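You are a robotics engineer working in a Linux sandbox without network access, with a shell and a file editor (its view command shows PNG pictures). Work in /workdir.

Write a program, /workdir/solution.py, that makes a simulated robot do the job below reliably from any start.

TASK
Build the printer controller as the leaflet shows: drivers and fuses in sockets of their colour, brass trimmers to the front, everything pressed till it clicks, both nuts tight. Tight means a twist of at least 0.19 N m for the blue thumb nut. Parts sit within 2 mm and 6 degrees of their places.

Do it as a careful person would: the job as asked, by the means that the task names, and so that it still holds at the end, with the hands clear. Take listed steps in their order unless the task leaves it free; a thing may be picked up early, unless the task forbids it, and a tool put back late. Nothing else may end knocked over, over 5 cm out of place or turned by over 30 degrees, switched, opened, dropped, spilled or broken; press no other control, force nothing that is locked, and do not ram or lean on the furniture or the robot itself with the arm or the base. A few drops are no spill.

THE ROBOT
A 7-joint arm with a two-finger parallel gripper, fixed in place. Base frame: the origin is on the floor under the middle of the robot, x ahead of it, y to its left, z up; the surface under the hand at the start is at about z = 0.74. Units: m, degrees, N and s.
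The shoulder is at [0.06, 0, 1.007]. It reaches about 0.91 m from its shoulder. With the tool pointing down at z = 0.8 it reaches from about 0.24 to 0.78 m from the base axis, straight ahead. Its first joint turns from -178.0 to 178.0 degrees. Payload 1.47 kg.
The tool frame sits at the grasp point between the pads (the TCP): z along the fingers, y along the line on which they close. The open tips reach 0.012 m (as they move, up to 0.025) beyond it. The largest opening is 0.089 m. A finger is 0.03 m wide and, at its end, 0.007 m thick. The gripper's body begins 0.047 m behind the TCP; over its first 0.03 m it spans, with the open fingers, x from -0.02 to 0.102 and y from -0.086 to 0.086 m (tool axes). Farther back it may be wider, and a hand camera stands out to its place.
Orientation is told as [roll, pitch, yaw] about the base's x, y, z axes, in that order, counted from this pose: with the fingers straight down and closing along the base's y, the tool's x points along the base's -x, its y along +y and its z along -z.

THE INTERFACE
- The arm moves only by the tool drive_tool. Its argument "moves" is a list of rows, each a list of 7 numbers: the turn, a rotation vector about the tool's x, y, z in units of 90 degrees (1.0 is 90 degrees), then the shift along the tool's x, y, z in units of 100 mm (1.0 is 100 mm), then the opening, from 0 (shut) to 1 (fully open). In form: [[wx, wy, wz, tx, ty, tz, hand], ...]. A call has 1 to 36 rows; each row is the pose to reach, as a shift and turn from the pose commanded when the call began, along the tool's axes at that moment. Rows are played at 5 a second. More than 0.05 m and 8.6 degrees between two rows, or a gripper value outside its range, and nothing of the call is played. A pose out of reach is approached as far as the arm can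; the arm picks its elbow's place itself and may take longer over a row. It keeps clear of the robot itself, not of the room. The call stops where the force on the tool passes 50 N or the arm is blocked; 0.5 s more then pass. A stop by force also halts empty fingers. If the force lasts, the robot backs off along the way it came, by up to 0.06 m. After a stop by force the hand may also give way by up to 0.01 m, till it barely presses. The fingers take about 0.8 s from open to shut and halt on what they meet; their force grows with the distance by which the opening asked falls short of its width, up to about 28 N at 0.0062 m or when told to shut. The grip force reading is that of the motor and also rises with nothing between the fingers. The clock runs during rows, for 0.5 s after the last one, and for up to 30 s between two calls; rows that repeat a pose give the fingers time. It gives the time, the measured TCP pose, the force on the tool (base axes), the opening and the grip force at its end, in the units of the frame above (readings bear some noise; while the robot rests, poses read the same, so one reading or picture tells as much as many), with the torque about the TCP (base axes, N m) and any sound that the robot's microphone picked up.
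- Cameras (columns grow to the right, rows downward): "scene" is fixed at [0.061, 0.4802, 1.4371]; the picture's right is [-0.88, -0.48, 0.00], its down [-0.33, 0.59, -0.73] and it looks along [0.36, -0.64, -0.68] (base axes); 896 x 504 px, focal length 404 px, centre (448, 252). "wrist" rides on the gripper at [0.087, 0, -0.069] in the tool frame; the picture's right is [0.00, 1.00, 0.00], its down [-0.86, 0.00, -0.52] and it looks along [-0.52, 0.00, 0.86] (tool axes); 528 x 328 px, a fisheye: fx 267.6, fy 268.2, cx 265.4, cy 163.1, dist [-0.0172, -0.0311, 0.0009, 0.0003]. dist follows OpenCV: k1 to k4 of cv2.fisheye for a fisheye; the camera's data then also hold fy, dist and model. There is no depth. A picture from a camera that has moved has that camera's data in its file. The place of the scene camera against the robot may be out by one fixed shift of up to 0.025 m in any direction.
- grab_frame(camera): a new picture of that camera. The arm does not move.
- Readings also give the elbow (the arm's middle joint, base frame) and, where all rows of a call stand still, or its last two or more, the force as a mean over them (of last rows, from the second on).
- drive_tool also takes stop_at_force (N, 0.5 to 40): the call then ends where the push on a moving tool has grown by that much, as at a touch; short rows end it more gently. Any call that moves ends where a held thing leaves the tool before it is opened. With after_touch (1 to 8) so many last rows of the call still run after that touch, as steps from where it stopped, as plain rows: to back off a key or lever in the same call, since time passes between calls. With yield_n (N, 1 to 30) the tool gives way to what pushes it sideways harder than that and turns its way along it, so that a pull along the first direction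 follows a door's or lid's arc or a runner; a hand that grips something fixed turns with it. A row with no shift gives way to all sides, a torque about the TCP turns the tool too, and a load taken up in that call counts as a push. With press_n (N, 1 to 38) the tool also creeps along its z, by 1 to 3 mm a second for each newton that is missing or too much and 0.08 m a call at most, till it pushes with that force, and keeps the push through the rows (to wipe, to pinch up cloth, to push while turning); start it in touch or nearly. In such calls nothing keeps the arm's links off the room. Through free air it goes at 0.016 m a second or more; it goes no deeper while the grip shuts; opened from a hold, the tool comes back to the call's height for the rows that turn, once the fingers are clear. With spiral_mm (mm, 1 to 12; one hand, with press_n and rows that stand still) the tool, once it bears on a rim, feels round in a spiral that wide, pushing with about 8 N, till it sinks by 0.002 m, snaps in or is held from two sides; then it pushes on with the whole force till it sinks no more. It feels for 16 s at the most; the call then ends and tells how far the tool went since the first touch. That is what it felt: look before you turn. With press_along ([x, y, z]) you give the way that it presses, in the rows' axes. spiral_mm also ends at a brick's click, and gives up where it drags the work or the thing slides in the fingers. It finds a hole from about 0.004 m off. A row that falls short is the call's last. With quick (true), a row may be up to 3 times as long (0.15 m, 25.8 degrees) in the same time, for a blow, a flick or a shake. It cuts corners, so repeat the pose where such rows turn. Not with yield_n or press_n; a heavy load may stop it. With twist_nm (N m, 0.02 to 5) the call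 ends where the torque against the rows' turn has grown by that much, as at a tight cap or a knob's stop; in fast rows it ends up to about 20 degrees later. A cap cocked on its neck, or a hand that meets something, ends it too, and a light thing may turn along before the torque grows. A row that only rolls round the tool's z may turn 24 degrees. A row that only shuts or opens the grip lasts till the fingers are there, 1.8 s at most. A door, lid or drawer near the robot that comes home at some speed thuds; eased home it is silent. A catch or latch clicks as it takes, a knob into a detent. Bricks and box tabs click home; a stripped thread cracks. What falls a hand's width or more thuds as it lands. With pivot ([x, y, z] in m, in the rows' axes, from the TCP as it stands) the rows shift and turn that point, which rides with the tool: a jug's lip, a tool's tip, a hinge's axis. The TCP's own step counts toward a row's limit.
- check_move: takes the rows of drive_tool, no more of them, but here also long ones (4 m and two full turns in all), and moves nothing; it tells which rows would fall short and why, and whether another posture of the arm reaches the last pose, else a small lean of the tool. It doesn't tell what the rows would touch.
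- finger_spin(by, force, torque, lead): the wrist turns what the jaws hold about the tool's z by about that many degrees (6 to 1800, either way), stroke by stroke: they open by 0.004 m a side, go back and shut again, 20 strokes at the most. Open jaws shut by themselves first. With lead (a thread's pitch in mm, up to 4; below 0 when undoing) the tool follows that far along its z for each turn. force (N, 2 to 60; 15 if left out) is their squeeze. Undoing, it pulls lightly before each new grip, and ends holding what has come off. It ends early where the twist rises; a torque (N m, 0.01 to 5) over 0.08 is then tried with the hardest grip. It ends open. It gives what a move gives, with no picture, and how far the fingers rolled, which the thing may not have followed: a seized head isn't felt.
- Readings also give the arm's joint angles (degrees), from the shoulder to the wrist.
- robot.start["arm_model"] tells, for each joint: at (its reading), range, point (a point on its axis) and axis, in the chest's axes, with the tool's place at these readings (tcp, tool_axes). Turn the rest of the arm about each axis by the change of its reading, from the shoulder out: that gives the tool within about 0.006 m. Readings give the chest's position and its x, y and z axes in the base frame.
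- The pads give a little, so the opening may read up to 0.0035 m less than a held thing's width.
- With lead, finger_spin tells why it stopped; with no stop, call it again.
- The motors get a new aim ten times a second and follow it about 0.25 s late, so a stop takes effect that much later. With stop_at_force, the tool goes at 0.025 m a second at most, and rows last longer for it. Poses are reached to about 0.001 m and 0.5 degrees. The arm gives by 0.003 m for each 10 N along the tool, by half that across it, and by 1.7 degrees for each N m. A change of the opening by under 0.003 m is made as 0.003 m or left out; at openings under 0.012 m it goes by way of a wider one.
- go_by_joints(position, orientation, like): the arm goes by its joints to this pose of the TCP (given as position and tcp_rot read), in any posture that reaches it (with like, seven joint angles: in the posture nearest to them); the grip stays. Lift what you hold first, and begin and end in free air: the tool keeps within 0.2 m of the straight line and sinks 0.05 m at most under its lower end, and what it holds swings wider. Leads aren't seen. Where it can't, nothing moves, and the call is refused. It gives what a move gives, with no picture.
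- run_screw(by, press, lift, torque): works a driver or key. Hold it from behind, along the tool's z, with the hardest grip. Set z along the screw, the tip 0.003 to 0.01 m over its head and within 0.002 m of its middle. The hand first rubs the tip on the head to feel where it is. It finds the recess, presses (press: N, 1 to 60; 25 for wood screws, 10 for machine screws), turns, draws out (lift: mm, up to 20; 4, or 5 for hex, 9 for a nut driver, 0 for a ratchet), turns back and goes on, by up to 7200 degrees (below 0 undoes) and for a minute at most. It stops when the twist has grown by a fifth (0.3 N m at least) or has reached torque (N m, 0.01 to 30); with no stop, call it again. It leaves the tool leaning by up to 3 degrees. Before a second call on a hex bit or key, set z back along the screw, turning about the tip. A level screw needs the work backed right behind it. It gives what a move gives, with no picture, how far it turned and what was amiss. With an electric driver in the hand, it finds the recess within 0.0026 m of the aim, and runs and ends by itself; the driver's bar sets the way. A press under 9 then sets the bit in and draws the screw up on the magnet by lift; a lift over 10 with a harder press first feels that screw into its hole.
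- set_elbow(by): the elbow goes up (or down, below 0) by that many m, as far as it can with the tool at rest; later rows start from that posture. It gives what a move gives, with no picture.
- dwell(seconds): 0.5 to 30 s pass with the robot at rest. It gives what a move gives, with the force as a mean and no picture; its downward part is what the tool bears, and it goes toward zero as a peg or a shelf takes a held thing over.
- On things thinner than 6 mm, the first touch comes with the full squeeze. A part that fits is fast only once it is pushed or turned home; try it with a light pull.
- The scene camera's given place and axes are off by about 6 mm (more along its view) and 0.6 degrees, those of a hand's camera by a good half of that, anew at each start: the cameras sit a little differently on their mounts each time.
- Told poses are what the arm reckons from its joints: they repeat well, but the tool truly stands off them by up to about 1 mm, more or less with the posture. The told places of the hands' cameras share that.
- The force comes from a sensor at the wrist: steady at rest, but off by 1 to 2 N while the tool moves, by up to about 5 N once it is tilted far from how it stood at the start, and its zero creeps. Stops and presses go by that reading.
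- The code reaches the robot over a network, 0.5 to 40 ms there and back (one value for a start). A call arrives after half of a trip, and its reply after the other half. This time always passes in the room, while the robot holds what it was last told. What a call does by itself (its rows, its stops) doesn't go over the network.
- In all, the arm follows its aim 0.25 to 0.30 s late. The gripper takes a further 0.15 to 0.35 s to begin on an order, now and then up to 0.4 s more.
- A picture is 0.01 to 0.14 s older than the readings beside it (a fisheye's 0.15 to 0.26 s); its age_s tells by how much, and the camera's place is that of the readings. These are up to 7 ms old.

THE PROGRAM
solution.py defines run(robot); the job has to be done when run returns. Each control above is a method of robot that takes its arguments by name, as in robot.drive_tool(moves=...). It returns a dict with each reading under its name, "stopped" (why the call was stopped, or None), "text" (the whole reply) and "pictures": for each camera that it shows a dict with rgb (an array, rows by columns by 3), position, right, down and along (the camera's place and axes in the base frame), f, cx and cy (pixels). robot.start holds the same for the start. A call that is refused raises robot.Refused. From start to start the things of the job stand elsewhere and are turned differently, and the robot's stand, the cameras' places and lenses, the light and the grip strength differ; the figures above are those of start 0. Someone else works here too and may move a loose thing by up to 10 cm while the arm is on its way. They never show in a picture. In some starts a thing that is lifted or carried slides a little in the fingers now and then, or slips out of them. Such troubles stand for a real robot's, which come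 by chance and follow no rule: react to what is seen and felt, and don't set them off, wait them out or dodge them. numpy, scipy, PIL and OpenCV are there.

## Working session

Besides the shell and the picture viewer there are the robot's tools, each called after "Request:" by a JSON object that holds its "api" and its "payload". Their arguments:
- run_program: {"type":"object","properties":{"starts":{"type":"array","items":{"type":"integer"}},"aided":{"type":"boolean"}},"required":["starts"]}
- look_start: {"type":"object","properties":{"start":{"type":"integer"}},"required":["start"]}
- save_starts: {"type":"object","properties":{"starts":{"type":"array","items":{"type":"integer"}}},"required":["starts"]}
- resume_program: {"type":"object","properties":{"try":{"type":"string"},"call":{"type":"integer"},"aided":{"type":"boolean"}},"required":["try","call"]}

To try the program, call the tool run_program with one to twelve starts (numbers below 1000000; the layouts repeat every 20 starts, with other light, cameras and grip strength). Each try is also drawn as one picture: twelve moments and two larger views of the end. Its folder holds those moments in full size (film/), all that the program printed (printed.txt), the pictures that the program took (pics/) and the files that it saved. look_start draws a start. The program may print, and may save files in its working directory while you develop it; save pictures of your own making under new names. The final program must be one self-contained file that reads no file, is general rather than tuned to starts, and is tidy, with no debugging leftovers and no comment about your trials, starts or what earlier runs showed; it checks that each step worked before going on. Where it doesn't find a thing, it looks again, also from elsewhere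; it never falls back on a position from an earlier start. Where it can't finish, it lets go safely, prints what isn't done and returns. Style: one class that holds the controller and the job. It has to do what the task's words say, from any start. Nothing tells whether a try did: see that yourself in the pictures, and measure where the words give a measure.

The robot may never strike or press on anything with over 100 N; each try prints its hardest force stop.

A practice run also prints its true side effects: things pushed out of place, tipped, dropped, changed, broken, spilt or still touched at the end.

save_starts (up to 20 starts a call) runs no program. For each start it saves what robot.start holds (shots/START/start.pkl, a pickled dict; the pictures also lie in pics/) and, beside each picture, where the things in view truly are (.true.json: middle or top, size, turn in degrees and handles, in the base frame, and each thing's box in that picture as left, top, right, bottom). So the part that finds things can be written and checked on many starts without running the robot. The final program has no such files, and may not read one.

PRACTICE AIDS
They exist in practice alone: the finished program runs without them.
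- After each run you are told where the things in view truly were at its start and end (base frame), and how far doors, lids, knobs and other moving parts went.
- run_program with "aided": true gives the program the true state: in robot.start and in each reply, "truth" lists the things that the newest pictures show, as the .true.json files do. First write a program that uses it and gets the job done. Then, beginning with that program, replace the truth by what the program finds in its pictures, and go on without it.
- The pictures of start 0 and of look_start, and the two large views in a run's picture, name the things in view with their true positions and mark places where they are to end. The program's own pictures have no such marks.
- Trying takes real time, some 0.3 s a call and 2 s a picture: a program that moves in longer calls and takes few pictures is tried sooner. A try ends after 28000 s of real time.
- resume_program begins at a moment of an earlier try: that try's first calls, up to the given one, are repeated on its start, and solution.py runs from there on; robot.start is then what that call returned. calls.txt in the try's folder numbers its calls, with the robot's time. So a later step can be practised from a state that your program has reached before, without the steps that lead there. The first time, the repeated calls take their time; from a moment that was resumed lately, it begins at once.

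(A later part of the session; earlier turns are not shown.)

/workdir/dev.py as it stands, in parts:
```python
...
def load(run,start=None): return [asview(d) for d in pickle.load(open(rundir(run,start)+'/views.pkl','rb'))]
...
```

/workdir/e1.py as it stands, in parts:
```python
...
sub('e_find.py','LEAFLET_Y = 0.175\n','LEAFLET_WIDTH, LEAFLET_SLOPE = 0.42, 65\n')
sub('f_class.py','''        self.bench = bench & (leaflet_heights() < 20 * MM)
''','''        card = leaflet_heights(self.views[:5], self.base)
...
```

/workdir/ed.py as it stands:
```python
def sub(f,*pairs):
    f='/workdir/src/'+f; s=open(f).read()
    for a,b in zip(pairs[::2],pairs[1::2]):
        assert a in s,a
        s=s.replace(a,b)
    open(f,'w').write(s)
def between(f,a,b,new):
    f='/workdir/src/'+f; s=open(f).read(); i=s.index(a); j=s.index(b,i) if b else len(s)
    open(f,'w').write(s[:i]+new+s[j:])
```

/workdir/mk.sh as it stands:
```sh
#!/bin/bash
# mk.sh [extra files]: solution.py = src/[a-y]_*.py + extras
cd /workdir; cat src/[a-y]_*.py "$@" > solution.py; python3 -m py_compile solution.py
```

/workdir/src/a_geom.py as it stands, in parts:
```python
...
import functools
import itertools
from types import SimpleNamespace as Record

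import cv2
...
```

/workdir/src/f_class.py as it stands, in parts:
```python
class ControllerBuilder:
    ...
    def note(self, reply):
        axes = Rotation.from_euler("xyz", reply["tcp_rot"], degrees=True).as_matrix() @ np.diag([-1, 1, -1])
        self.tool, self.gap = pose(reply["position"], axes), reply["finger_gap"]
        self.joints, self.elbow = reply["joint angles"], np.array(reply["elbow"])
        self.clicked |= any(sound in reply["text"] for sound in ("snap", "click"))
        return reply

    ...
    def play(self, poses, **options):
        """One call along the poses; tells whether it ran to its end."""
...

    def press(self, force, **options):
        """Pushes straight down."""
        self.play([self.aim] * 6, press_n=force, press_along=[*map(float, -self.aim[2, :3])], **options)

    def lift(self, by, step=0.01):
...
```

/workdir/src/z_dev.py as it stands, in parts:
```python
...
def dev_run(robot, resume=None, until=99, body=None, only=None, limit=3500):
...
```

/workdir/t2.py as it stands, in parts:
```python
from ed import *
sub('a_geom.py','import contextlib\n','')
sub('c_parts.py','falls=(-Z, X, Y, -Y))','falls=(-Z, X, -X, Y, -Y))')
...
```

Request:
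{"api": "run_program", "payload": {"starts": [126,129,137,119], "aided": true}}

```text
start 126: the program ran to its end; ended at 1470 s after 1058 calls; force stops 0; side effects: none; picture: runs/037_start126/film.png
truly, at the start (base frame, m): controller cover middle [0.448, 0.515, 0.756], turned -48.0 degrees; controller board middle [0.193, 0.436, 0.757], turned -47.0 degrees; red stepper driver middle [0.418, 0.229, 0.746], turned -16.0 degrees; green stepper driver middle [0.281, 0.276, 0.746], turned 147.0 degrees; purple stepper driver middle [0.514, 0.222, 0.746], turned -51.0 degrees; white stepper driver middle [0.348, 0.298, 0.746], turned -25.0 degrees; blue stepper driver middle [0.342, 0.223, 0.746], turned -53.0 degrees; small heat sink middle [0.414, 0.125, 0.746], turned 83.0 degrees; small heat sink middle [0.56, 0.368, 0.746], turned -117.0 degrees; small heat sink middle [0.223, 0.322, 0.746], turned 128.0 degrees; small heat sink middle [0.402, 0.476, 0.746], turned 34.0 degrees; small heat sink middle [0.394, 0.295, 0.746], turned -132.0 degrees; radio module middle [0.24, 0.493, 0.747], turned -134.0 degrees; red fuse middle [0.235, 0.59, 0.745], turned 97.0 degrees; yellow fuse middle [0.206, 0.562, 0.745], turned 7.0 degrees; green terminal block middle [0.301, 0.597, 0.745], turned 61.0 degrees
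truly, at the end (base frame, m): controller cover middle [0.448, 0.515, 0.756], turned -48.0 degrees; controller board middle [0.387, 0.423, 0.756], turned -45.0 degrees; purple stepper driver middle [0.398, 0.433, 0.761], turned -45.0 degrees; white stepper driver middle [0.348, 0.298, 0.746], turned -25.0 degrees; blue stepper driver middle [0.342, 0.223, 0.746], turned -53.0 degrees; small heat sink middle [0.414, 0.125, 0.746], turned 83.0 degrees; small heat sink middle [0.56, 0.368, 0.746], turned -117.0 degrees; small heat sink middle [0.223, 0.322, 0.746], turned 128.0 degrees; small heat sink middle [0.402, 0.476, 0.746], turned 34.0 degrees; small heat sink middle [0.394, 0.295, 0.746], turned -132.0 degrees; radio module middle [0.375, 0.41, 0.761], turned -45.0 degrees; red fuse middle [0.348, 0.436, 0.763], turned 135.0 degrees; yellow fuse middle [0.401, 0.384, 0.763], turned 135.0 degrees; green terminal block middle [0.322, 0.462, 0.764], turned -45.0 degrees; green terminal block middle [0.427, 0.358, 0.764], turned 135.0 degrees; cover fan middle [0.484, 0.17, 0.745], turned -127.0 degrees
red fuse: it slipped out of the fingers

start 129: the program ran to its end; ended at 1055 s after 756 calls; force stops 0; side effects: none; picture: runs/037_start129/film.png
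truly, at the start (base frame, m): controller cover middle [0.42, 0.49, 0.756], turned -45.0 degrees; controller board middle [0.207, 0.349, 0.757], turned -45.0 degrees; red stepper driver middle [0.484, 0.177, 0.746], turned 127.0 degrees; green stepper driver middle [0.284, 0.228, 0.746], turned 113.0 degrees; purple stepper driver middle [0.508, 0.15, 0.746], turned -32.0 degrees; white stepper driver middle [0.354, 0.198, 0.746], turned -15.0 degrees; blue stepper driver middle [0.432, 0.114, 0.746], turned -63.0 degrees; small heat sink middle [0.202, 0.267, 0.746], turned -68.0 degrees; small heat sink middle [0.34, 0.315, 0.746], turned 108.0 degrees; small heat sink middle [0.35, 0.268, 0.746], turned -11.0 degrees; small heat sink middle [0.64, 0.286, 0.746], turned -15.0 degrees; small heat sink middle [0.701, 0.331, 0.746], turned -44.0 degrees; radio module middle [0.451, 0.0, 0.747], turned 142.0 degrees; red fuse middle [0.244, 0.499, 0.755], turned -45.0 degrees; yellow fuse middle [0.255, 0.431, 0.743], turned 118.0 degrees; green terminal block middle [0.366, 0.457, 0.745], turned -81.0 degrees
truly, at the end (base frame, m): controller cover middle [0.42, 0.49, 0.756], turned -45.0 degrees; controller board middle [0.387, 0.352, 0.756], turned -45.0 degrees; red stepper driver middle [0.349, 0.41, 0.763], turned -45.0 degrees; green stepper driver middle [0.374, 0.386, 0.763], turned -45.0 degrees; purple stepper driver middle [0.398, 0.362, 0.761], turned -45.0 degrees; white stepper driver middle [0.354, 0.198, 0.746], turned -15.0 degrees; blue stepper driver middle [0.432, 0.114, 0.746], turned -63.0 degrees; small heat sink middle [0.202, 0.267, 0.746], turned -68.0 degrees; small heat sink middle [0.34, 0.315, 0.746], turned 108.0 degrees; small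 heat sink middle [0.35, 0.268, 0.746], turned -11.0 degrees; small heat sink middle [0.64, 0.286, 0.746], turned -15.0 degrees; radio module middle [0.375, 0.34, 0.762], turned 135.0 degrees; red fuse middle [0.348, 0.366, 0.763], turned -45.0 degrees; yellow fuse middle [0.401, 0.313, 0.764], turned 135.0 degrees; green terminal block middle [0.322, 0.392, 0.764], turned -45.0 degrees; green terminal block middle [0.427, 0.287, 0.764], turned 135.0 degrees

start 137: the program ran to its end; ended at 1478 s after 1061 calls; force stops 0; side effects: none; picture: runs/037_start137/film.png
truly, at the start (base frame, m): controller cover middle [0.376, 0.548, 0.756], turned -38.0 degrees; controller board middle [0.206, 0.409, 0.757], turned -46.0 degrees; red stepper driver middle [0.493, 0.183, 0.746], turned -38.0 degrees; green stepper driver middle [0.305, 0.279, 0.746], turned -34.0 degrees; purple stepper driver middle [0.414, 0.224, 0.746], turned 67.0 degrees; white stepper driver middle [0.345, 0.345, 0.746], turned -64.0 degrees; blue stepper driver middle [0.395, 0.185, 0.746], turned -79.0 degrees; small heat sink middle [0.491, 0.285, 0.746], turned -81.0 degrees; small heat sink middle [0.603, 0.302, 0.746], turned 151.0 degrees; small heat sink middle [0.36, 0.249, 0.746], turned 63.0 degrees; small heat sink middle [0.297, 0.398, 0.746], turned 160.0 degrees; small heat sink middle [0.313, 0.235, 0.746], turned -179.0 degrees; radio module middle [0.505, 0.244, 0.747], turned 18.0 degrees; red fuse middle [0.244, 0.569, 0.755], turned -45.0 degrees; yellow fuse middle [0.199, 0.518, 0.744], turned 12.0 degrees; green terminal block middle [0.218, 0.303, 0.745], turned -56.0 degrees
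truly, at the end (base frame, m): controller cover middle [0.376, 0.548, 0.756], turned -38.0 degrees; controller board middle [0.387, 0.423, 0.756], turned -45.0 degrees; red stepper driver middle [0.35, 0.481, 0.761], turned -45.0 degrees; green stepper driver middle [0.373, 0.457, 0.761], turned -45.0 degrees; purple stepper driver middle [0.398, 0.433, 0.761], turned -45.0 degrees; white stepper driver middle [0.345, 0.345, 0.746], turned -64.0 degrees; blue stepper driver middle [0.395, 0.185, 0.746], turned -79.0 degrees; small heat sink middle [0.491, 0.285, 0.746], turned -81.0 degrees; small heat sink middle [0.603, 0.302, 0.746], turned 151.0 degrees; small heat sink middle [0.36, 0.249, 0.746], turned 63.0 degrees; small heat sink middle [0.297, 0.398, 0.746], turned 160.0 degrees; small heat sink middle [0.313, 0.235, 0.746], turned -179.0 degrees; radio module middle [0.375, 0.41, 0.762], turned -45.0 degrees; red fuse middle [0.348, 0.437, 0.764], turned -45.0 degrees; yellow fuse middle [0.401, 0.384, 0.764], turned -45.0 degrees; green terminal block middle [0.322, 0.462, 0.764], turned -45.0 degrees
yellow fuse: a finger met something
yellow fuse: it slipped out of the fingers

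start 119: the program ran to its end; ended at 1403 s after 1016 calls; force stops 0; side effects: none; picture: runs/037_start119/film.png
truly, at the start (base frame, m): controller cover middle [0.394, 0.503, 0.756], turned -47.0 degrees; controller board middle [0.209, 0.348, 0.757], turned -40.0 degrees; red stepper driver middle [0.476, 0.096, 0.746], turned -44.0 degrees; green stepper driver middle [0.382, 0.241, 0.746], turned -23.0 degrees; purple stepper driver middle [0.391, 0.108, 0.746], turned -48.0 degrees; white stepper driver middle [0.345, 0.18, 0.746], turned -51.0 degrees; blue stepper driver middle [0.456, 0.159, 0.746], turned -73.0 degrees; small heat sink middle [0.526, 0.397, 0.746], turned -30.0 degrees; small heat sink middle [0.299, 0.198, 0.746], turned -49.0 degrees; small heat sink middle [0.397, 0.163, 0.746], turned 180.0 degrees; small heat sink middle [0.402, 0.037, 0.746], turned 114.0 degrees; small heat sink middle [0.604, 0.236, 0.746], turned -173.0 degrees; radio module middle [0.269, 0.39, 0.747], turned -98.0 degrees; red fuse middle [0.267, 0.487, 0.745], turned -61.0 degrees; yellow fuse middle [0.213, 0.467, 0.755], turned -45.0 degrees; green terminal block middle [0.119, 0.33, 0.745], turned 166.0 degrees
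truly, at the end (base frame, m): controller cover middle [0.394, 0.503, 0.756], turned -47.0 degrees; controller board middle [0.387, 0.352, 0.756], turned -45.0 degrees; red stepper driver middle [0.35, 0.41, 0.763], turned -45.0 degrees; green stepper driver middle [0.374, 0.386, 0.761], turned -45.0 degrees; purple stepper driver middle [0.398, 0.362, 0.761], turned -45.0 degrees; white stepper driver middle [0.345, 0.18, 0.746], turned -51.0 degrees; blue stepper driver middle [0.456, 0.159, 0.746], turned -73.0 degrees; small heat sink middle [0.526, 0.397, 0.746], turned -30.0 degrees; small heat sink middle [0.299, 0.198, 0.746], turned -49.0 degrees; small heat sink middle [0.397, 0.163, 0.746], turned 180.0 degrees; small heat sink middle [0.402, 0.037, 0.746], turned 114.0 degrees; small heat sink middle [0.604, 0.236, 0.746], turned -173.0 degrees; radio module middle [0.375, 0.339, 0.762], turned -45.0 degrees; red fuse middle [0.348, 0.366, 0.764], turned 135.0 degrees; yellow fuse middle [0.401, 0.313, 0.764], turned 135.0 degrees; green terminal block middle [0.427, 0.287, 0.764], turned 135.0 degrees
purple driver: it slipped out of the fingers
purple driver: a finger met something
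red fuse: it is no longer where it was
red fuse: it is no longer where it was
```

```bash
cd /workdir; for s in 126 129 137 119; do ./nt 037 $s "" 200 | awk -v s=$s '/checkpoint/{c=$3} c>0 && /^(variant|touched|offered|pecked|pressed|pushed|TROUBLE|grip)/{if(c!=l){printf "\n%s/%s ",s,c; l=c}; if($1=="grip"){printf "%s ", ($0~/slanted/?"SL":"top"); next}; sub(/seat yaw in tool/,"y"); printf "%s | ", $0}'; done | sed 's/touched/t/g;s/offered/o/g;s/pecked/pk/g;s/pressed/P/g;s/pushed/home/g;s/True/T/g;s/False/F/g;s/variant /V/g'; ls runs/037_start129
```

```text
126/1 top V2 | t [0.3 0.2 1.2] y 0 | o [0.3 0.2 1.1] | P [0.2 0.3 -0.1] F | home [-0.1 0.3 -2.1] T | 
126/2 top V1 | t [0.2 -0.1 1.7] y 180 | o [0.1 0.1 1.5] | P [0.4 -0.2 -0. ] T | 
126/3 top V2 | t [-0.1 0.7 1.3] y 90 | o [-0.2 0.9 1.1] | P [-0.1 0.6 -0.4] T | 
126/11 top top TROUBLE red fuse it slipped out of the fingers | top SL V2 | t [0.3 -0.1 5.1] y 90 | o [0.3 -0.1 4.6] | pk [0.1 0.2 2.1] 2.5 | P [-0.1 -0.3 -1.9] T | 
126/12 top SL V1 | t [0.7 0.4 4.9] y 90 | o [0.6 0.2 3.8] | pk [-0.6 -0.5 1.9] 1.9 | P [0.6 0.5 -2.1] T | 
126/13 top V1 | t [-0.2 0.1 6.2] y -90 | o [0.1 -0.2 5. ] | pk [-0.4 -0.2 2.9] 2.1 | P [0.4 -0.3 -0.4] T | 
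126/14 top top top SL top V1 | t [-0.4 0. 1.5] y 0 | o [-0.4 0. 1.3] | P [-0.6 0.7 0. ] T | 
126/15 top SL top V1 | t [-0.3 0.3 1.1] y 0 | o [-0.3 0.3 1. ] | P [-0.7 -0.3 -0.3] T | 
129/1 top V2 | t [0.1 0.3 1.6] y 0 | o [0. 0.4 1.4] | P [-0.2 0.4 0.4] T | 
129/2 top V1 | t [-0.2 0. 1.6] y -180 | o [-0.2 0.5 1.4] | P [-0.1 0.4 0.2] T | 
129/3 top V1 | t [0.3 0.5 1.4] y -180 | o [0.3 0.5 1.3] | P [0.1 0. 0.1] T | 
129/11 top V2 | t [0.2 -0.2 4.8] y 0 | o [-0. -0.3 3.9] | pk [-0.1 0.3 2. ] 1.9 | P [-0.3 -0.2 -1.7] T | 
129/12 top SL V2 | t [0.4 0.1 4.7] y 90 | o [0.4 0.6 3.9] | pk [-0.4 -0.4 2. ] 1.9 | P [0.3 -0. -2. ] T | 
129/13 top top V2 | t [-0.2 0.6 7.5] y 90 | o [-0.1 0.1 5.2] | pk [0. -0.1 3.4] 1.8 | P [-0.2 0. 0.5] T | 
129/14 top SL top V2 | t [-0.1 -0.4 6.8] y 0 | o [-0.2 -0.4 1.2] | P [-0.4 -0.1 0.1] T | 
129/15 top SL top V1 | t [-0.6 -0. 1.3] y 0 | o [-0.6 0.1 1.1] | P [-1. -0.5 -0.1] T | 
137/1 top V1 | t [0.5 0.5 1.3] y -180 | o [0.5 0.4 1.1] | P [0.6 0.1 0.1] T | 
137/2 top V1 | t [0.3 0.7 4.7] y 180 | o [0.5 -0. 1. ] | P [0.4 0.3 0.1] T | 
137/3 top V1 | t [-0.2 0.3 1.4] y 0 | o [-0.2 0.6 1.3] | P [-0.1 0.4 1.1] F | home [0.1 -0. -1.2] T | 
137/11 top V2 | t [-0.2 -0.1 4.6] y 0 | o [-0.1 -0.4 3.9] | pk [0.6 0.4 1.4] 2.5 | P [-0.5 -0.5 -2.2] T | 
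137/12 SL TROUBLE yellow fuse a finger met something | top TROUBLE yellow fuse it slipped out of the fingers | top SL SL top SL top SL V1 | t [-0.4 0.7 5.5] y 90 | o [0.2 0.6 4.1] | pk [0.1 -0.6 2.1] 2.0 | P [-0.1 0.7 -1.8] T | 
137/13 top V1 | t [-0. 0.4 6.1] y 0 | o [-0.1 0.2 4.8] | pk [-0.3 -0.3 3.5] 1.3 | P [-0.5 0.1 0.3] T | 
137/14 top SL top V1 | t [0. -0.3 1.3] y 0 | o [0. -0.1 1.2] | P [-0.3 0.4 -0.1] T | 
137/15 top SL top V1 | t [-0.6 0.5 7.1] y 0 | o [-0.6 0.3 6.9] | pk [-0.4 0.1 1.1] 5.8 | P [-0.9 -0.4 0.1] T | 
119/1 top V1 | t [-0.5 0.1 1.5] y -180 | o [-0.4 -0. 1.4] | P [-0.2 0.1 0.7] T | 
119/2 top V2 | t [-0.2 0. 1.4] y 180 | o [-0.2 0.1 1.2] | P [-0.5 0.3 0.5] F | home [0.2 0.3 -0.7] T | 
119/3 top V1 | TROUBLE purple driver it slipped out of the fingers | top TROUBLE purple driver a finger met something | top V2 | t [-0.3 0. 1.2] y 180 | o [-0.2 0.1 1.1] | P [-0.2 0.1 0.9] F | home [0.1 0.7 -0.9] T | 
119/11 top TROUBLE red fuse it is no longer where it was | top TROUBLE red fuse it is no longer where it was | top SL V2 | t [-0. -0.1 5.3] y 90 | o [-0. 0.1 4.4] | pk [-0.2 -0.4 2. ] 2.4 | P [0. 0.2 -1.7] T | 
119/12 top V1 | t [-0.6 -0.1 4.5] y 0 | o [-0.5 -0.3 3.7] | pk [-0.1 -0.3 2. ] 1.7 | P [-0.3 -0.8 -2.3] T | 
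119/13 top V2 | t [0.1 -0.2 6.2] y -90 | o [0.4 -0. 5.1] | pk [-0. -0.3 3.1] 2.0 | P [0.3 -0.1 0.1] T | 
119/14 top SL top V2 | t [0.1 -0. 0.8] y 0 | o [0.1 -0. 0.6] | P [0.1 0.2 -0.5] T | 
119/15 top SL top V2 | t [-0.1 0. 1.4] y 0 | o [-0.1 0.2 1.2] | P [-0.5 -0.5 0.2] T | calls.txt
film
film.png
log.txt
pics
portraits_0.pkl
portraits_1.pkl
portraits_13.pkl
printed.txt
solution.py
state_0.pkl
state_1.pkl
state_11.pkl
state_12.pkl
state_13.pkl
state_14.pkl
state_15.pkl
state_2.pkl
state_3.pkl
state_9.pkl
survey_0.pkl
views.pkl
```

```bash
cd /workdir && awk '/checkpoint 1 /{on=1} /checkpoint 11 /{on=0} on' runs/037_start129/log.txt | grep "variant\|press<\|release\|checkpoint" | cut -c1-220
```

```text
# ==== checkpoint 1 call 196 real 105 sim 67
# variant 2
228 _press<insert 6 7 350.5 410.3 787.4 [0.1, 0.2, 135.4] F [-0.2, -0.8, 7.2] g 20.4 q7 103
229 _press<insert 6 16 350.6 410.6 787.3 [0.0, 0.2, 135.3] F [-1.2, -3.5, 14.7] g 20.4 q7 103
230 _press<insert 6 26 350.4 410.5 786.4 [0.0, 0.2, 135.3] F [-3.2, -6.5, 25.7] g 20.4 q7 103 heard: snap
231 _press<insert 6 3 350.4 410.5 786.6 [0.1, 0.2, 135.3] F [1.3, 0.8, 4.1] g 20.4 q7 103 heard: pop
232 set_gap<release 3 350.3 410.4 786.4 [0.3, 0.2, 135.4] F [0.2, -0.2, 0.0] g 30.0 q7 103
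# ==== checkpoint 2 call 234 real 134 sim 90
# variant 1
270 _press<insert 6 7 2 374.5 386.5 787.4 [0.1, 0.0, -45.0] F [-1.0, -2.1, 7.7] g 20.4 q7 -72
271 _press<insert 6 16 2 374.4 386.4 787.2 [0.5, 0.1, -44.9] F [-2.3, -2.6, 16.2] g 20.4 q7 -72
272 _press<insert 6 26 2 374.5 386.4 786.2 [0.2, 0.1, -45.1] F [-0.2, -0.7, 24.3] g 20.4 q7 -72 heard: snap
273 _press<insert 6 3 374.3 385.8 787.5 [0.4, 0.2, -45.0] F [4.8, 6.6, 2.2] g 20.4 q7 -72 heard: pop
274 set_gap<release 3 374.3 385.8 787.5 [0.4, 0.2, -45.0] F [0.1, -0.1, -0.1] g 30.0 q7 -72
# ==== checkpoint 3 call 276 real 165 sim 116
# variant 1
313 _press<insert 6 7 2 398.7 362.4 787.7 [0.2, 0.4, -44.9] F [-0.7, -1.1, 5.4] g 20.4 q7 -78
314 _press<insert 6 16 2 398.6 362.4 787.5 [0.4, 0.2, -44.9] F [-0.9, -1.4, 14.8] g 20.4 q7 -78
315 _press<insert 6 26 2 398.3 362.2 786.5 [0.3, -0.1, -44.9] F [-0.3, -1.5, 24.2] g 20.4 q7 -77 heard: snap
316 _press<insert 6 3 398.2 362.1 786.5 [0.4, 0.0, -44.9] F [6.9, 6.7, 2.9] g 20.4 q7 -77
317 set_gap<release 3 398.3 362.1 786.6 [0.4, 0.0, -44.8] F [0.1, -0.1, 0.0] g 30.0 q7 -77
```

```bash
cd /workdir && grep -h -o "heard: [a-z, ]*" runs/03[2-7]*/log.txt | sed 's/ stopped.*//' | sort | uniq -c; grep "heard:.*pop" runs/03[2-7]*/log.txt | cut -c1-220
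```

```text
     12 heard: pop
    261 heard: snap
      7 heard: snap, snap
      3 heard: thud
      1 heard: thud, thud
runs/035_start94/log.txt:574 _dropping_play<press 6 3 487.8 59.4 786.7 [0.2, -0.1, 89.9] F [-0.4, 0.5, 3.1] g 20.5 q7 112 heard: pop
runs/036_start107/log.txt:222 set_gap<release 3 384.3 446.0 785.1 [-0.3, -0.1, -134.8] F [0.0, -0.1, -0.1] g 24.3 q7 10 heard: pop
runs/036_start107/log.txt:262 press<insert 6 3 409.0 422.1 787.4 [0.0, 0.0, -44.5] F [1.0, 0.7, 3.6] g 20.4 q7 -83 heard: pop
runs/036_start109/log.txt:479 set_gap<release 3 398.4 362.4 787.1 [-0.1, 0.2, -134.8] F [-0.6, 0.1, -0.5] g 24.5 q7 5 heard: pop
runs/036_start110/log.txt:441 press<insert 6 3 315.2 445.0 786.4 [0.1, -0.2, -45.2] F [-1.2, 0.1, 2.9] g 20.4 q7 -75 heard: pop
runs/036_start111/log.txt:281 press<insert 6 3 487.5 8.6 786.7 [-0.2, -0.1, 90.0] F [0.4, 0.3, 2.6] g 20.5 q7 88 heard: pop
runs/036_start114/log.txt:238 press<insert 6 3 488.3 93.8 786.9 [0.1, 0.3, 90.1] F [-1.3, 0.0, 2.6] g 20.4 q7 113 heard: pop
runs/036_start114/log.txt:417 press<insert 6 3 488.1 -43.3 786.3 [0.2, 0.0, 89.9] F [-2.0, 2.0, 4.5] g 20.4 q7 88 heard: pop
runs/037_start119/log.txt:246 _press<insert 6 3 349.3 411.0 787.7 [0.3, 0.2, -45.2] F [5.6, 7.2, 2.1] g 20.3 q7 -76 heard: pop
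runs/037_start129/log.txt:231 _press<insert 6 3 350.4 410.5 786.6 [0.1, 0.2, 135.3] F [1.3, 0.8, 4.1] g 20.4 q7 103 heard: pop
runs/037_start129/log.txt:273 _press<insert 6 3 374.3 385.8 787.5 [0.4, 0.2, -45.0] F [4.8, 6.6, 2.2] g 20.4 q7 -72 heard: pop
runs/037_start137/log.txt:263 _press<insert 6 3 373.7 456.8 786.5 [0.4, 0.0, -45.2] F [5.5, 7.6, 2.4] g 20.3 q7 -79 heard: pop
```

```bash
cd /workdir && cat > t.py <<'EOF'
import pickle, numpy as np, glob, re, sys
for f in sorted(glob.glob('runs/036_start*') + glob.glob('runs/037_start*')):
    V = pickle.load(open(f + '/views.pkl', 'rb'))
    last = {}
    for v in V:
        for t in v['truth'] or []:
            if isinstance(t, dict) and 'centre' in t and 'driver' in t['name']:
                last.setdefault(t['name'], []).append((v['step'], round(t['centre'][2] * 1000, 1), t.get('tilt')))
    out = []
    for n, l in last.items():
        seq = []
        for s, z, tilt in l:
            if z > 757 and z < 766 and (not seq or abs(seq[-1][1] - z) > 0.25): seq.append((s, z, tilt))
        out.append(n.split()[0] + ' ' + ' '.join(f'{s}:{z}' + (f'/{t}' if t else '') for s, z, t in seq))
    print(f[5:], ' | '.join(out))
EOF
python3 t.py; grep -B8 -A12 "heard: pop" runs/036_start107/log.txt | cut -c1-200 | head -60
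```

```text
036_start102 red 2:761.0 | green 3:761.0 | purple 4:761.0 | white 5:761.0 | blue 6:761.0
036_start104 red 2:761.0 | green 3:761.0 | purple 4:761.0 | white 5:761.0 | blue 6:761.0
036_start106 red 2:761.0 | green 3:761.0 | purple 4:761.0 | white 5:761.0 | blue 6:761.0
036_start107 red 2:763.0 7:761.0 | green 3:763.0 8:761.0 | purple 4:761.0 | white 5:761.0 | blue 6:761.0
036_start109 red 2:761.0 | green 3:761.0 | purple 4:763.0 9:761.0 | white 5:761.0 | blue 6:761.0
036_start110 red 2:761.0 | green 3:761.0 | purple 4:761.0 | white 5:763.0 10:761.0 | blue 6:761.0
036_start111 red 2:761.0 | green 3:763.0 8:761.0 | purple 4:761.0 | white 5:761.0 | blue 6:761.0
036_start113 red 2:761.0 | green 3:761.0 | purple 4:761.0 | white 5:761.0 | blue 6:761.0
036_start114 red 2:763.0 7:761.0 | green 3:761.0 | purple 4:761.0 | white 5:761.0 | blue 6:761.0
036_start116 red 2:761.0 | green 3:761.0 | purple 4:761.0 | white 5:761.0 | blue 6:761.0
036_start117 red 2:761.0 | green 3:761.0 | purple 4:761.0 | white 5:761.0 | blue 6:761.0
036_start118 red 2:761.0 | green 3:761.0 | purple 4:761.0 | white 5:761.0 | blue 6:761.0
037_start119 red 2:763.0 | green 3:761.0 | purple 4:761.0 | white  | blue 
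037_start126 red 2:761.0 | green 3:761.0 | purple 4:761.0 | white  | blue 
037_start129 red 2:763.0 | green 3:763.0 | purple 4:761.0 | white  | blue 
037_start137 red 2:761.0 | green 3:761.0 | purple 4:761.0 | white  | blue 
217 creep<feel 23 4 384.8 446.2 787.3 [-0.1, -0.3, -135.0] F [0.9, -0.1, 0.7] g 15.3 q7 10 stopped in row 21: TOUCH
# touched [-0.3  0.1  1.3] seat yaw in tool 90
218 press<insert 6 7 384.9 446.4 787.1 [-0.1, -0.2, -135.0] F [0.1, -2.4, 6.9] g 15.3 q7 10
# offered [-0.4  0.3  1.1]
219 press<insert 6 16 385.1 446.6 787.0 [0.0, -0.2, -135.0] F [-3.2, -6.8, 16.2] g 15.3 q7 10
220 press<insert 6 26 385.3 446.0 786.0 [-0.2, 0.0, -134.9] F [-6.1, -10.6, 25.3] g 15.3 q7 10 heard: snap
# pressed [0.2 0.3 0. ] True
221 press<insert 6 3 385.3 446.0 786.1 [-0.3, -0.1, -134.8] F [2.8, 0.0, 2.5] g 15.3 q7 10
222 set_gap<release 3 384.3 446.0 785.1 [-0.3, -0.1, -134.8] F [0.0, -0.1, -0.1] g 24.3 q7 10 heard: pop
223 follow<lift 4 383.9 445.6 814.4 [-0.3, 0.0, -134.8] F [0.1, -0.1, -0.4] g 24.3 q7 10
# ==== checkpoint 2 call 224 real 317 sim 98
# ranked green driver 1.0 [308.5, 293.0]
227 follow<travel 7 299.2 279.6 819.6 [0.5, -0.1, -119.9] F [0.1, 0.1, 0.0] g 88.5 q7 -10
229 picture 37 close_views<inspect<_logged_inspect
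232 follow<travel 17 304.8 293.8 820.6 [0.2, -14.8, -30.0] F [0.2, 0.3, -0.1] g 88.5 q7 -73
234 picture 38 close_views<inspect<_logged_inspect
# inspect green driver ([309.1, 292.2, 740.2, 0.5, -0.9, -28.9], (0.75), 0.89, True)
# grip green driver [0.0, 0.0, 30.9, 180.0, 0.0, 180.0] cost 777 777 w 20.3 gap 30.3 share 0.39 skew 0 -15  direct
237 follow<travel 4 308.6 292.4 794.7 [-0.4, 0.1, -29.0] F [0.0, 0.6, -0.1] g 29.7 q7 -101
239 picture 39 look_again<take<fetch
# hover ([309.1, 292.2, 740.0, 0.0, 0.0, -29.3], (0.79), 'off', ([0.1, 0. ]))
--
256 follow<settle 1 409.3 422.6 803.5 [0.0, 0.0, -44.9] F [0.2, 0.3, -0.1] g 20.4 q7 -83
258 creep<feel 23 4 409.1 422.2 787.5 [0.0, -0.1, -44.9] F [1.0, 0.4, 0.7] g 20.4 q7 -83 stopped in row 20: TOUCH
# touched [0.  0.  1.7] seat yaw in tool 180
259 press<insert 6 7 409.3 422.5 787.4 [0.2, 0.0, -45.0] F [0.1, -0.9, 6.6] g 20.4 q7 -83
# offered [-0.   0.4  1.6]
260 press<insert 6 16 409.4 422.5 787.2 [0.2, -0.1, -45.0] F [-3.0, -4.6, 15.7] g 20.4 q7 -83
261 press<insert 6 26 409.3 422.6 786.5 [-0.2, 0.0, -44.9] F [-5.9, -8.4, 26.5] g 20.4 q7 -83 heard: snap
# pressed [-0.1  0.5  0.7] True
262 press<insert 6 3 409.0 422.1 787.4 [0.0, 0.0, -44.5] F [1.0, 0.7, 3.6] g 20.4 q7 -83 heard: pop
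263 set_gap<release 3 408.5 421.6 784.7 [0.0, 0.0, -44.5] F [-0.1, 0.1, -0.3] g 30.0 q7 -83
264 follow<lift 4 407.8 421.0 815.1 [0.1, 0.0, -44.5] F [-0.2, 0.0, -0.2] g 30.0 q7 -83
# ==== checkpoint 3 call 265 real 373 sim 118
# ranked purple driver 0.87 [414.0, 148.7]
268 follow<travel 10 426.9 139.8 819.7 [0.0, 0.2, -30.2] F [0.0, 0.0, -0.4] g 88.5 q7 -129
270 picture 41 close_views<inspect<_logged_inspect
273 follow<travel 22 401.8 148.9 818.8 [0.4, 0.0, -161.6] F [0.0, 0.3, -0.1] g 88.5 q7 5
274 follow<travel 4 398.0 149.2 818.7 [0.4, 0.0, 179.9] F [0.2, -0.4, -0.2] g 88.5 q7 24
276 picture 42 close_views<inspect<_logged_inspect
# inspect purple driver ([413.9, 148.9, 740.2, 0.0, 0.5, -41.3], (0.84), 0.86, True)
# grip purple driver [-0.0, 0.0, 30.9, 180.0, 0.0, 180.0] cost 777 777 w 20.3 gap 30.3 share 0.39 skew 0 -15  direct
279 follow<travel 22 414.3 148.8 838.0 [0.2, 0.1, -41.2] F [0.2, 0.0, -0.2] g 30.3 q7 -116
```

```bash
cd /workdir && ./nt 037 119 11 190 | awk '/checkpoint 12 /{exit} {print}' | head -40; echo; ./nt 037 137 12 190 | awk '/checkpoint 13 /{exit} {print}' | head -70
```

```text
==== checkpoint 11 call 464 real 280 sim 194
ranked red fuse 1.06 [276.2 493.0]
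inspect red fuse [253.1 479.3 747.1 100.9 -11.9 119.5] 0.35 0.88 True
 truth [6. 2.8 -0.3] -61.0 87
grip red fuse [-2.1 25.2 9.0 -90.0 0.0 168.0] cost 1958 858 w 19.0 gap 24.0 share 0.42 skew 0 -14 
hover [252.6 478.9 747.1 100.9 -11.9 121.8] 0.25 'off' [-0.5 -0.3]
TROUBLE red fuse it is no longer where it was
ranked red fuse 1.06 [276.2 493.0]
inspect red fuse [275.5 492.8 744.4 89.8 11.9 -60.9] 0.5 0.92 True
 truth [-0.2 -1.2 0.6] -61.0 87
grip red fuse [-0.8 21.9 8.1 -90.2 -30.0 -168.0] cost 1634 534 w 24.9 gap 34.9 share 0.64 skew 30 4 
hover [275.7 493.0 744.4 89.8 11.9 -60.3] 0.19 'off' [0.2 0.2]
TROUBLE red fuse it is no longer where it was
ranked red fuse 1.06 [276.2 493.0]
inspect red fuse [275.4 492.9 743.8 86.2 13.4 -60.8] 0.52 0.89 True
 truth [-0.2 -1.2 0.6] -61.0 87
grip red fuse [4.4 25.8 5.5 101.7 43.8 16.7] cost 1323 923 w 25.2 gap 35.2 share 0.52 skew 45 2 
hover [275.1 493.1 743.8 86.2 13.4 -60.6] 0.62 'off' [-0.3 0.2]
short -0.1
put down [358.1 284.3 744.2 86.2 13.4 -120.9] cost -710 touch -0.6
inspect red fuse [358.8 284.3 741.3 88.6 -1.4 -121.6] 0.79 0.95 True
 truth [0.3 -0.3 0.6] -121.0 90
grip red fuse [0.0 23.7 26.9 180.0 30.0 90.0] cost 0 0 w 18.8 gap 28.8 share 0 skew 0 0 slanted direct
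hover [358.9 284.5 742.4 90.0 -0.0 -121.1] 0.85 'off' [0.1 0.1]
slant touch -0.3568277095529737
short 0.8
variant 2
truth in hand [-1.1 -0.8 0.1] tilt 1 yaw 0
in hand 0.51 3.59 [-1.3 0.2 0.2] [0. -1.9 -0. ] gap 0.0
in hand 0.34 2.4 [0. 0. -1.5] [0. -2.5 -0. ] gap 0.0
touched [-0. -0.1 5.3] seat yaw in tool 90
offered [-0. 0.1 4.4]
pecked [-0.2 -0.4 2. ] 2.4
pressed [0. 0.2 -1.7] True

==== checkpoint 12 call 364 real 225 sim 156
ranked yellow fuse 0.97 [200.4 527.8]
inspect yellow fuse [197.1 527.9 744.1 95.0 1.3 11.9] 0.79 0.89 True
 truth [-0. -0.4 1.4] 12.0 96
grip yellow fuse [-0.0 23.7 26.9 -180.0 30.0 90.0] cost 428 428 w 18.8 gap 28.8 share 0 skew 0 0 slanted direct
hover [197.0 528.2 742.6 90.0 0.0 12.0] 0.83 'off' [0.1 0.5]
slant touch 3.2982707261301503
short 4.6
TROUBLE yellow fuse a finger met something
ranked yellow fuse 1.12 [200.4 527.8]
inspect yellow fuse [196.9 528.0 743.9 94.2 0.1 11.7] 0.66 0.88 True
 truth [0.5 -0.3 1.5] 12.0 96
grip yellow fuse [-7.9 23.5 18.5 90.0 45.0 0.0] cost 1031 631 w 25.2 gap 35.2 share 0.63 skew 45 2 
hover [196.8 527.6 742.5 90.0 -0.0 12.9] 0.5 'off' [0.3 -0. ]
short -0.2
TROUBLE yellow fuse it slipped out of the fingers
stray yellow fuse [102. -80. 43.] 0.09
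 truth stray [] found False
ranked yellow fuse 1.18 [402.3 234.2]
inspect yellow fuse [404.5 233.1 749.3 77.5 -89.6 174.1] 0.82 0.91 True
 truth [-0.5 -0.2 -0.4] -109.0 90
grip yellow fuse [16.7 0.0 9.5 -90.0 0.0 90.0] cost 1100 0 w 19.0 gap 29.0 share 0.83 skew 0 -1 
hover [404.2 232.9 749.4 162.0 -90.0 89.1] 0.59 'off' [-0.3 -0.2]
short -0.3
put down [470.3 153.2 749.4 162.0 -90.0 138.0] cost -967 touch -0.0
inspect yellow fuse [470.8 152.8 749.7 -166.0 -89.2 106.7] 0.88 0.89 True
 truth [0. -0.1 -0.4] 120.0 90
grip yellow fuse [16.7 -0.0 26.6 180.0 30.0 -0.0] cost 700 0 w 5.0 gap 15.0 share 0 skew 0 0 slanted 
hover [470.9 153.1 749.4 -46.9 -90.0 -12.2] 0.87 'off' [0. 0.2]
slant touch -0.5984725907969812
short 0.3
put down [468.4 184.0 740.0 0.0 0.0 45.0] cost -267 touch 2.5
inspect yellow fuse [456.8 173.3 749.4 -102.4 -84.4 -30.2] 0.41 0.72 True
 truth [3.9 5.1 0.6] -134.0 2
grip yellow fuse [16.7 -0.0 26.6 180.0 30.0 -0.0] cost 700 0 w 5.0 gap 15.0 share 0 skew 0 0 slanted 
hover [457.2 172.8 749.4 -117.8 -90.0 -14.8] 0.46 'off' [-0.4 -0.1]
slant touch -0.4748387783565766
short 0.5
put down [447.2 134.6 740.0 0.2 -0.0 45.0] cost -245 touch 2.2
inspect yellow fuse [441.1 128.6 749.2 -73.7 -89.3 -60.6] 0.8 0.94 True
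 truth [0.2 0.7 -0.4] 34.0 90
grip yellow fuse [16.7 -0.0 9.5 0.0 -90.0 0.0] cost 4700 0 w 5.0 gap 15.0 share 0.83 skew 0 -12 
hover [441.2 128.5 749.4 -160.8 -90.0 26.6] 0.77 'off' [0. -0.1]
short 0.3
put down [271.0 286.7 749.4 -160.8 -90.0 -34.2] cost -602 touch -0.2
inspect yellow fuse [271.2 286.9 749.0 -10.0 -89.6 174.6] 0.88 0.88 True
 truth [-0.4 -0.4 -0.4] -15.0 90
grip yellow fuse [16.7 -0.0 26.6 180.0 30.0 -0.0] cost 700 0 w 5.0 gap 15.0 share 0 skew 0 0 slanted 
hover [271.0 287.0 749.4 -124.5 -90.0 -69.8] 0.82 'off' [-0.3 -0. ]
slant touch -0.25887970826748763
short -0.1
put down [295.5 302.3 740.0 1.4 -0.0 150.0] cost -203 touch 2.3
inspect yellow fuse [287.4 289.1 741.7 87.9 -1.4 151.7] 0.87 0.92 True
 truth [0.1 0.6 0.6] -29.0 90
grip yellow fuse [0.0 23.7 9.5 90.0 -90.0 0.0] cost 30000 0 w 18.8 gap 28.8 share 0.64 skew 0 -12 
hover [286.9 289.2 742.4 90.0 -0.0 150.8] 0.79 'off' [-0.5 0.3]
short -0.5
put down [421.3 290.9 742.5 90.0 -0.0 -120.0] cost -574 touch 0.0
inspect yellow fuse [420.6 290.4 742.0 89.0 0.6 -120.3] 0.83 0.95 True
 truth [-0.5 -0.1 0.6] 60.0 90
grip yellow fuse [-0.0 23.7 26.9 -180.0 30.0 90.0] cost 0 0 w 18.8 gap 28.8 share 0 skew 0 0 slanted direct
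hover [420.4 290.1 742.4 90.0 0.0 -120.3] 0.81 'off' [-0.3 -0.2]
slant touch -0.6878226706604185
short 0.5
variant 1
truth in hand [-0.4 0.3 0.1] tilt 1 yaw -180
in hand 0.7 4.86 [-1.1 0. -0.2] [0.1 -0. -0.1] gap 0.0
in hand 0.54 2.86 [0. 0.2 -1.8] [0. -2.5 -0. ] gap 0.0
touched [-0.4 0.7 5.5] seat yaw in tool 90
offered [0.2 0.6 4.1]
```

```bash
cd /workdir && ./nt 037 126 14 190 | awk '/checkpoint 15 /{exit} {print}' | head -40; for s in 104 110 118; do ./nt 036 $s "" 190 | grep -B5 -A6 "no longer" | grep -v "^ranked\|^in hand" | head -40; echo ====; done
```

```text
==== checkpoint 14 call 812 real 534 sim 327
ranked terminal block 1.04 [386.9 752.6]
inspect terminal block [386.7 752.0 742.0 91.4 3.1 66.6] 0.8 0.92 True
 truth [1.4 0.5 -0.5] 67.0 90
grip terminal block [-5.9 24.4 7.5 71.3 -23.9 40.0] cost 5933 5533 w 27.9 gap 32.9 share 0.38 skew 30 5 
in the way? terminal block 1.04 [-233.6 233.3 5.5 90.0 0.0 105.1]
in the way? terminal block 1.04 [-233.6 233.3 5.5 90.0 0.0 105.1]
shoves 0
grip terminal block [-5.9 24.4 7.5 71.3 -23.9 40.0] cost 5933 5533 w 27.9 gap 32.9 share 0.38 skew 30 5 
hover [386.3 751.7 745.5 90.0 0.0 67.1] 0.71 'off' [0.4 0. ]
short 0.3
put down [335.8 367.7 745.5 90.0 0.0 15.0] cost -672 touch 0.4
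inspect terminal block [347.8 365.2 744.9 89.6 0.3 -15.0] 0.92 0.85 True
 truth [0.9 0.9 -0.4] -15.0 90
grip terminal block [-0.0 20.7 10.5 90.0 -0.0 0.0] cost 2000 0 w 21.0 gap 31.0 share 0.81 skew 0 -18 
hover [347.6 365.4 745.4 90.0 0.0 -14.9] 0.94 'off' [-0.3 0.2]
short 0.3
put down [270.3 296.7 745.5 90.0 0.0 75.0] cost -788 touch -0.1
inspect terminal block [270.1 297.0 745.2 89.0 1.0 74.9] 0.81 0.93 True
 truth [0.8 0.6 -0.5] 75.0 90
grip terminal block [-0.0 20.7 30.7 180.0 30.0 90.0] cost 0 0 w 21.0 gap 31.0 share 0 skew 0 0 slanted 
hover [270.6 297.6 745.5 90.0 0.0 74.6] 0.9 'off' [0.6 0.4]
slant touch -0.9272793711758132
short 0.1
put down [448.7 258.4 740.0 0.0 -0.1 -45.0] cost -1019 touch -0.4
inspect terminal block [448.0 258.8 739.6 0.1 0.2 133.5] 0.73 0.82 True
grip terminal block [0.0 0.0 36.2 180.0 0.0 0.0] cost 0 0 w 11.0 gap 21.0 share 0.67 skew 0 -21 direct
hover [448.3 259.3 739.9 0.0 0.0 134.1] 0.84 'off' [0.2 0.5]
short 0.2
variant 1
truth in hand [0.7 0.8 0.1] tilt 1 yaw -180
in hand 0.8 0.62 [0.7 0.3 -0.8] [-0.2 1. 0.1] gap 0.0
in hand 0.83 0.64 [0.9 0.3 -1.3] [-0.1 1.8 0.1] gap 0.0
touched [-0.4 0. 1.5] seat yaw in tool 0
offered [-0.4 0. 1.3]
pressed [-0.6 0.7 0. ] True
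inspect heat sink [504.0 376.6 752.5 179.1 -1.3 39.0] 0.61 0.76 True
 truth [1. -0.6 0.1] -51.0 90
 truth stray [[0.5 16.9 33. ] 0 0 [-33.4 16.9 33. ] 0 0 [34.4 16.9 33. ] 0 0 [-67.4 16.8 33. ] -180 0 [166.7 50.2 6. ] -6 90] found [165.5 49.8 5.9]
grip heat sink [-0.0 -0.0 -14.3 0.0 0.0 90.0] cost 400 0 w 13.0 gap 23.0 share 0.83 skew 0 -13 
hover [503.9 376.9 751.7 -180.0 -0.0 39.0] 0.31 'off' [-0.1 0.3]
TROUBLE heat sink it is no longer where it was
stray heat sink [158. 50. 7.] 0.43
inspect heat sink [503.9 376.5 752.5 178.5 -0.9 39.3] 0.61 0.78 True
 truth [1.1 -0.7 0.1] -51.0 90
 truth stray [[0.5 16.9 33. ] 0 0 [-33.4 16.9 33. ] 0 0 [34.4 16.9 33. ] 0 0 [-67.4 16.8 33. ] -180 0 [166.7 50.2 6. ] -6 90] found [165.4 49.9 5.9]
grip heat sink [-0.0 0.0 -14.3 0.0 0.0 90.0] cost 400 0 w 13.0 gap 23.0 share 0.83 skew 0 -13 
hover [503.3 377.0 751.7 180.0 0.0 42.4] 0.33 'off' [-0.6 0.3]
--
==== checkpoint 12 call 1284 real 1702 sim 585
inspect yellow fuse [177.4 574.1 744.9 -2.8 0.1 134.3] 0.59 0.82 True
grip yellow fuse [0.0 0.0 35.0 180.0 0.0 0.0] cost 0 0 w 5.0 gap 15.0 share 0.67 skew 0 -19 direct
hover [177.4 573.4 745.0 -0.0 0.0 133.3] 0.26 'off' [0.5 -0.2]
TROUBLE yellow fuse it is no longer where it was
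inspect yellow fuse [178.4 574.8 745.2 -4.1 0.4 135.4] 0.53 0.77 True
grip yellow fuse [-0.0 0.0 35.0 180.0 0.0 0.0] cost 0 0 w 5.0 gap 15.0 share 0.67 skew 0 -19 direct
hover [177.4 573.4 745.0 -0.0 0.0 134.4] 0.39 'off' [-0.3 -0.9]
short 0.6
truth in hand [0.1 -0.1 0.1] tilt 0 yaw -180
--
in the way? radio module 0.87 [260.9 196.6 10.1 90.0 0.0 -105.0]
inspect radio module [690.3 445.8 748.5 118.4 -87.8 -85.6] 0.07 0.07 True
 truth NOT FOUND [-255.9 -123.4 -3.1] 134.0 0
grip radio module [-14.8 0.0 28.9 180.0 -48.0 0.0] cost 15414 15014 w 20.3 gap 25.3 share 0.28 skew 0 -15 
hover [664.9 427.8 740.0 0.0 0.0 31.6] 0.03 'off' [-0.3 -0.5]
TROUBLE radio module it is no longer where it was
inspect radio module [415.9 294.8 740.1 -1.6 -0.2 44.6] 0.89 0.85 True
grip radio module [-0.0 0.0 30.9 180.0 0.0 0.0] cost 777 777 w 20.3 gap 30.3 share 0.39 skew 0 -15 direct
hover [416.2 294.9 740.0 -0.0 -0.0 44.7] 0.78 'off' [0.6 -0.1]
short 0.2
truth in hand [0.7 0.5 0.3] tilt 0 yaw 89
====
==== checkpoint 12 call 997 real 1534 sim 464
inspect yellow fuse [106.4 573.2 744.9 0.7 -0.2 134.6] 0.41 0.76 True
grip yellow fuse [0.0 0.0 35.0 180.0 0.0 0.0] cost 0 0 w 5.0 gap 15.0 share 0.67 skew 0 -19 direct
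hover [106.9 573.3 745.0 0.0 0.0 133.8] 0.33 'off' [0.2 -0.1]
TROUBLE yellow fuse it is no longer where it was
inspect yellow fuse [107.0 573.6 745.0 -0.5 0.1 134.4] 0.44 0.79 True
grip yellow fuse [0.0 0.0 35.0 180.0 0.0 0.0] cost 0 0 w 5.0 gap 15.0 share 0.67 skew 0 -19 direct
hover [106.6 573.5 745.0 -0.0 0.0 134.3] 0.37 'off' [-0.3 -0. ]
short -0.2
truth in hand [-0.6 0.2 0.2] tilt 0 yaw -180
====
==== checkpoint 3 call 290 real 428 sim 148
inspect purple driver [383.6 -310.0 740.3 -0.1 0.2 -93.8] 0.84 0.89 True
grip purple driver [-1.3 0.0 30.3 180.0 12.0 180.0] cost 900 500 w 20.3 gap 30.3 share 0.46 skew 0 -15 
hover [384.8 -310.7 740.0 -0.0 0.0 -94.1] 0.04 'off' [1.2 -0.6]
TROUBLE purple driver it is no longer where it was
inspect purple driver [394.1 -338.1 739.5 0.6 0.4 -92.5] 0.1 0.14 False
 truth NOT FOUND [-55.5 41. 0.1] -86.0 0
inspect purple driver [388.9 -277.2 740.9 -0.0 0.2 88.5] 0.12 0.23 False
 truth NOT FOUND [-55.5 41. 0.1] -86.0 0
--
in the way? heat sink 0.84 [126.3 186.8 0.0 0.0 0.0 90.1]
inspect heat sink [694.2 -180.6 747.0 85.8 0.7 -90.6] 0.19 0.37 True
 truth NOT FOUND [-169.5 92.6 27.2] -90.0 0
grip heat sink [14.8 -0.0 28.9 180.0 -48.0 180.0] cost 5791 5391 w 13.0 gap 18.0 share 0.33 skew 0 -13 
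hover [662.4 -149.7 740.0 -0.0 0.0 165.9] 0.07 'off' [1.2 0.4]
TROUBLE heat sink it is no longer where it was
inspect heat sink [396.9 -179.2 740.2 -0.7 -0.2 149.2] 0.77 0.69 True
grip heat sink [0.0 0.0 28.3 180.0 0.0 90.0] cost 0 0 w 13.0 gap 23.0 share 0.67 skew 0 -13 direct
hover [396.5 -179.6 740.1 -0.0 0.0 148.4] 0.69 'off' [-0.3 -0.3]
short 0.7
truth in hand [-0. 0. 0.] tilt 0 yaw -1
====
```

```bash
cd /workdir && head -20 src/a_geom.py && cat > t.py <<'EOF'
from ed import *
sub('f_class.py', '''        self.clicked |= any(sound in reply["text"] for sound in ("snap", "click"))
''', '''        for sound in re.findall(r"\\b(snap|click|pop)\\b", reply["text"]):
            self.clicked = sound != "pop"
''', '''    def press(self, force, **options):
        """Pushes straight down."""
        self.play([self.aim] * 6, press_n=force, press_along=[*map(float, -self.aim[2, :3])], **options)
''', '''    def press(self, force):
        """Pushes straight down, giving way to the sides."""
        self.play([self.aim] * 6, press_n=force, press_along=[*map(float, -self.aim[2, :3])], yield_n=2)
''')
sub('a_geom.py', 'import itertools\n', 'import itertools\nimport re\n')
EOF
python3 t.py; cat > x1.py <<'EOF'
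def run(robot):
    dev_run(robot, limit=2800)
EOF
./mk.sh src/z_dev.py x1.py
```

```text
import contextlib
import functools
import itertools
from types import SimpleNamespace as Record

import cv2
import numpy as np
from scipy.ndimage import gaussian_filter, maximum_filter1d
from scipy.optimize import least_squares
from scipy.spatial.transform import Rotation

MM = 1e-3
X, Y, Z = np.eye(3)


# ---------------------------------------------------------------- poses (4 x 4, metres)

def pose(at=(0, 0, 0), rot=np.eye(3)):
    T = np.eye(4)
    T[:3, :3], T[:3, 3] = rot, at
```

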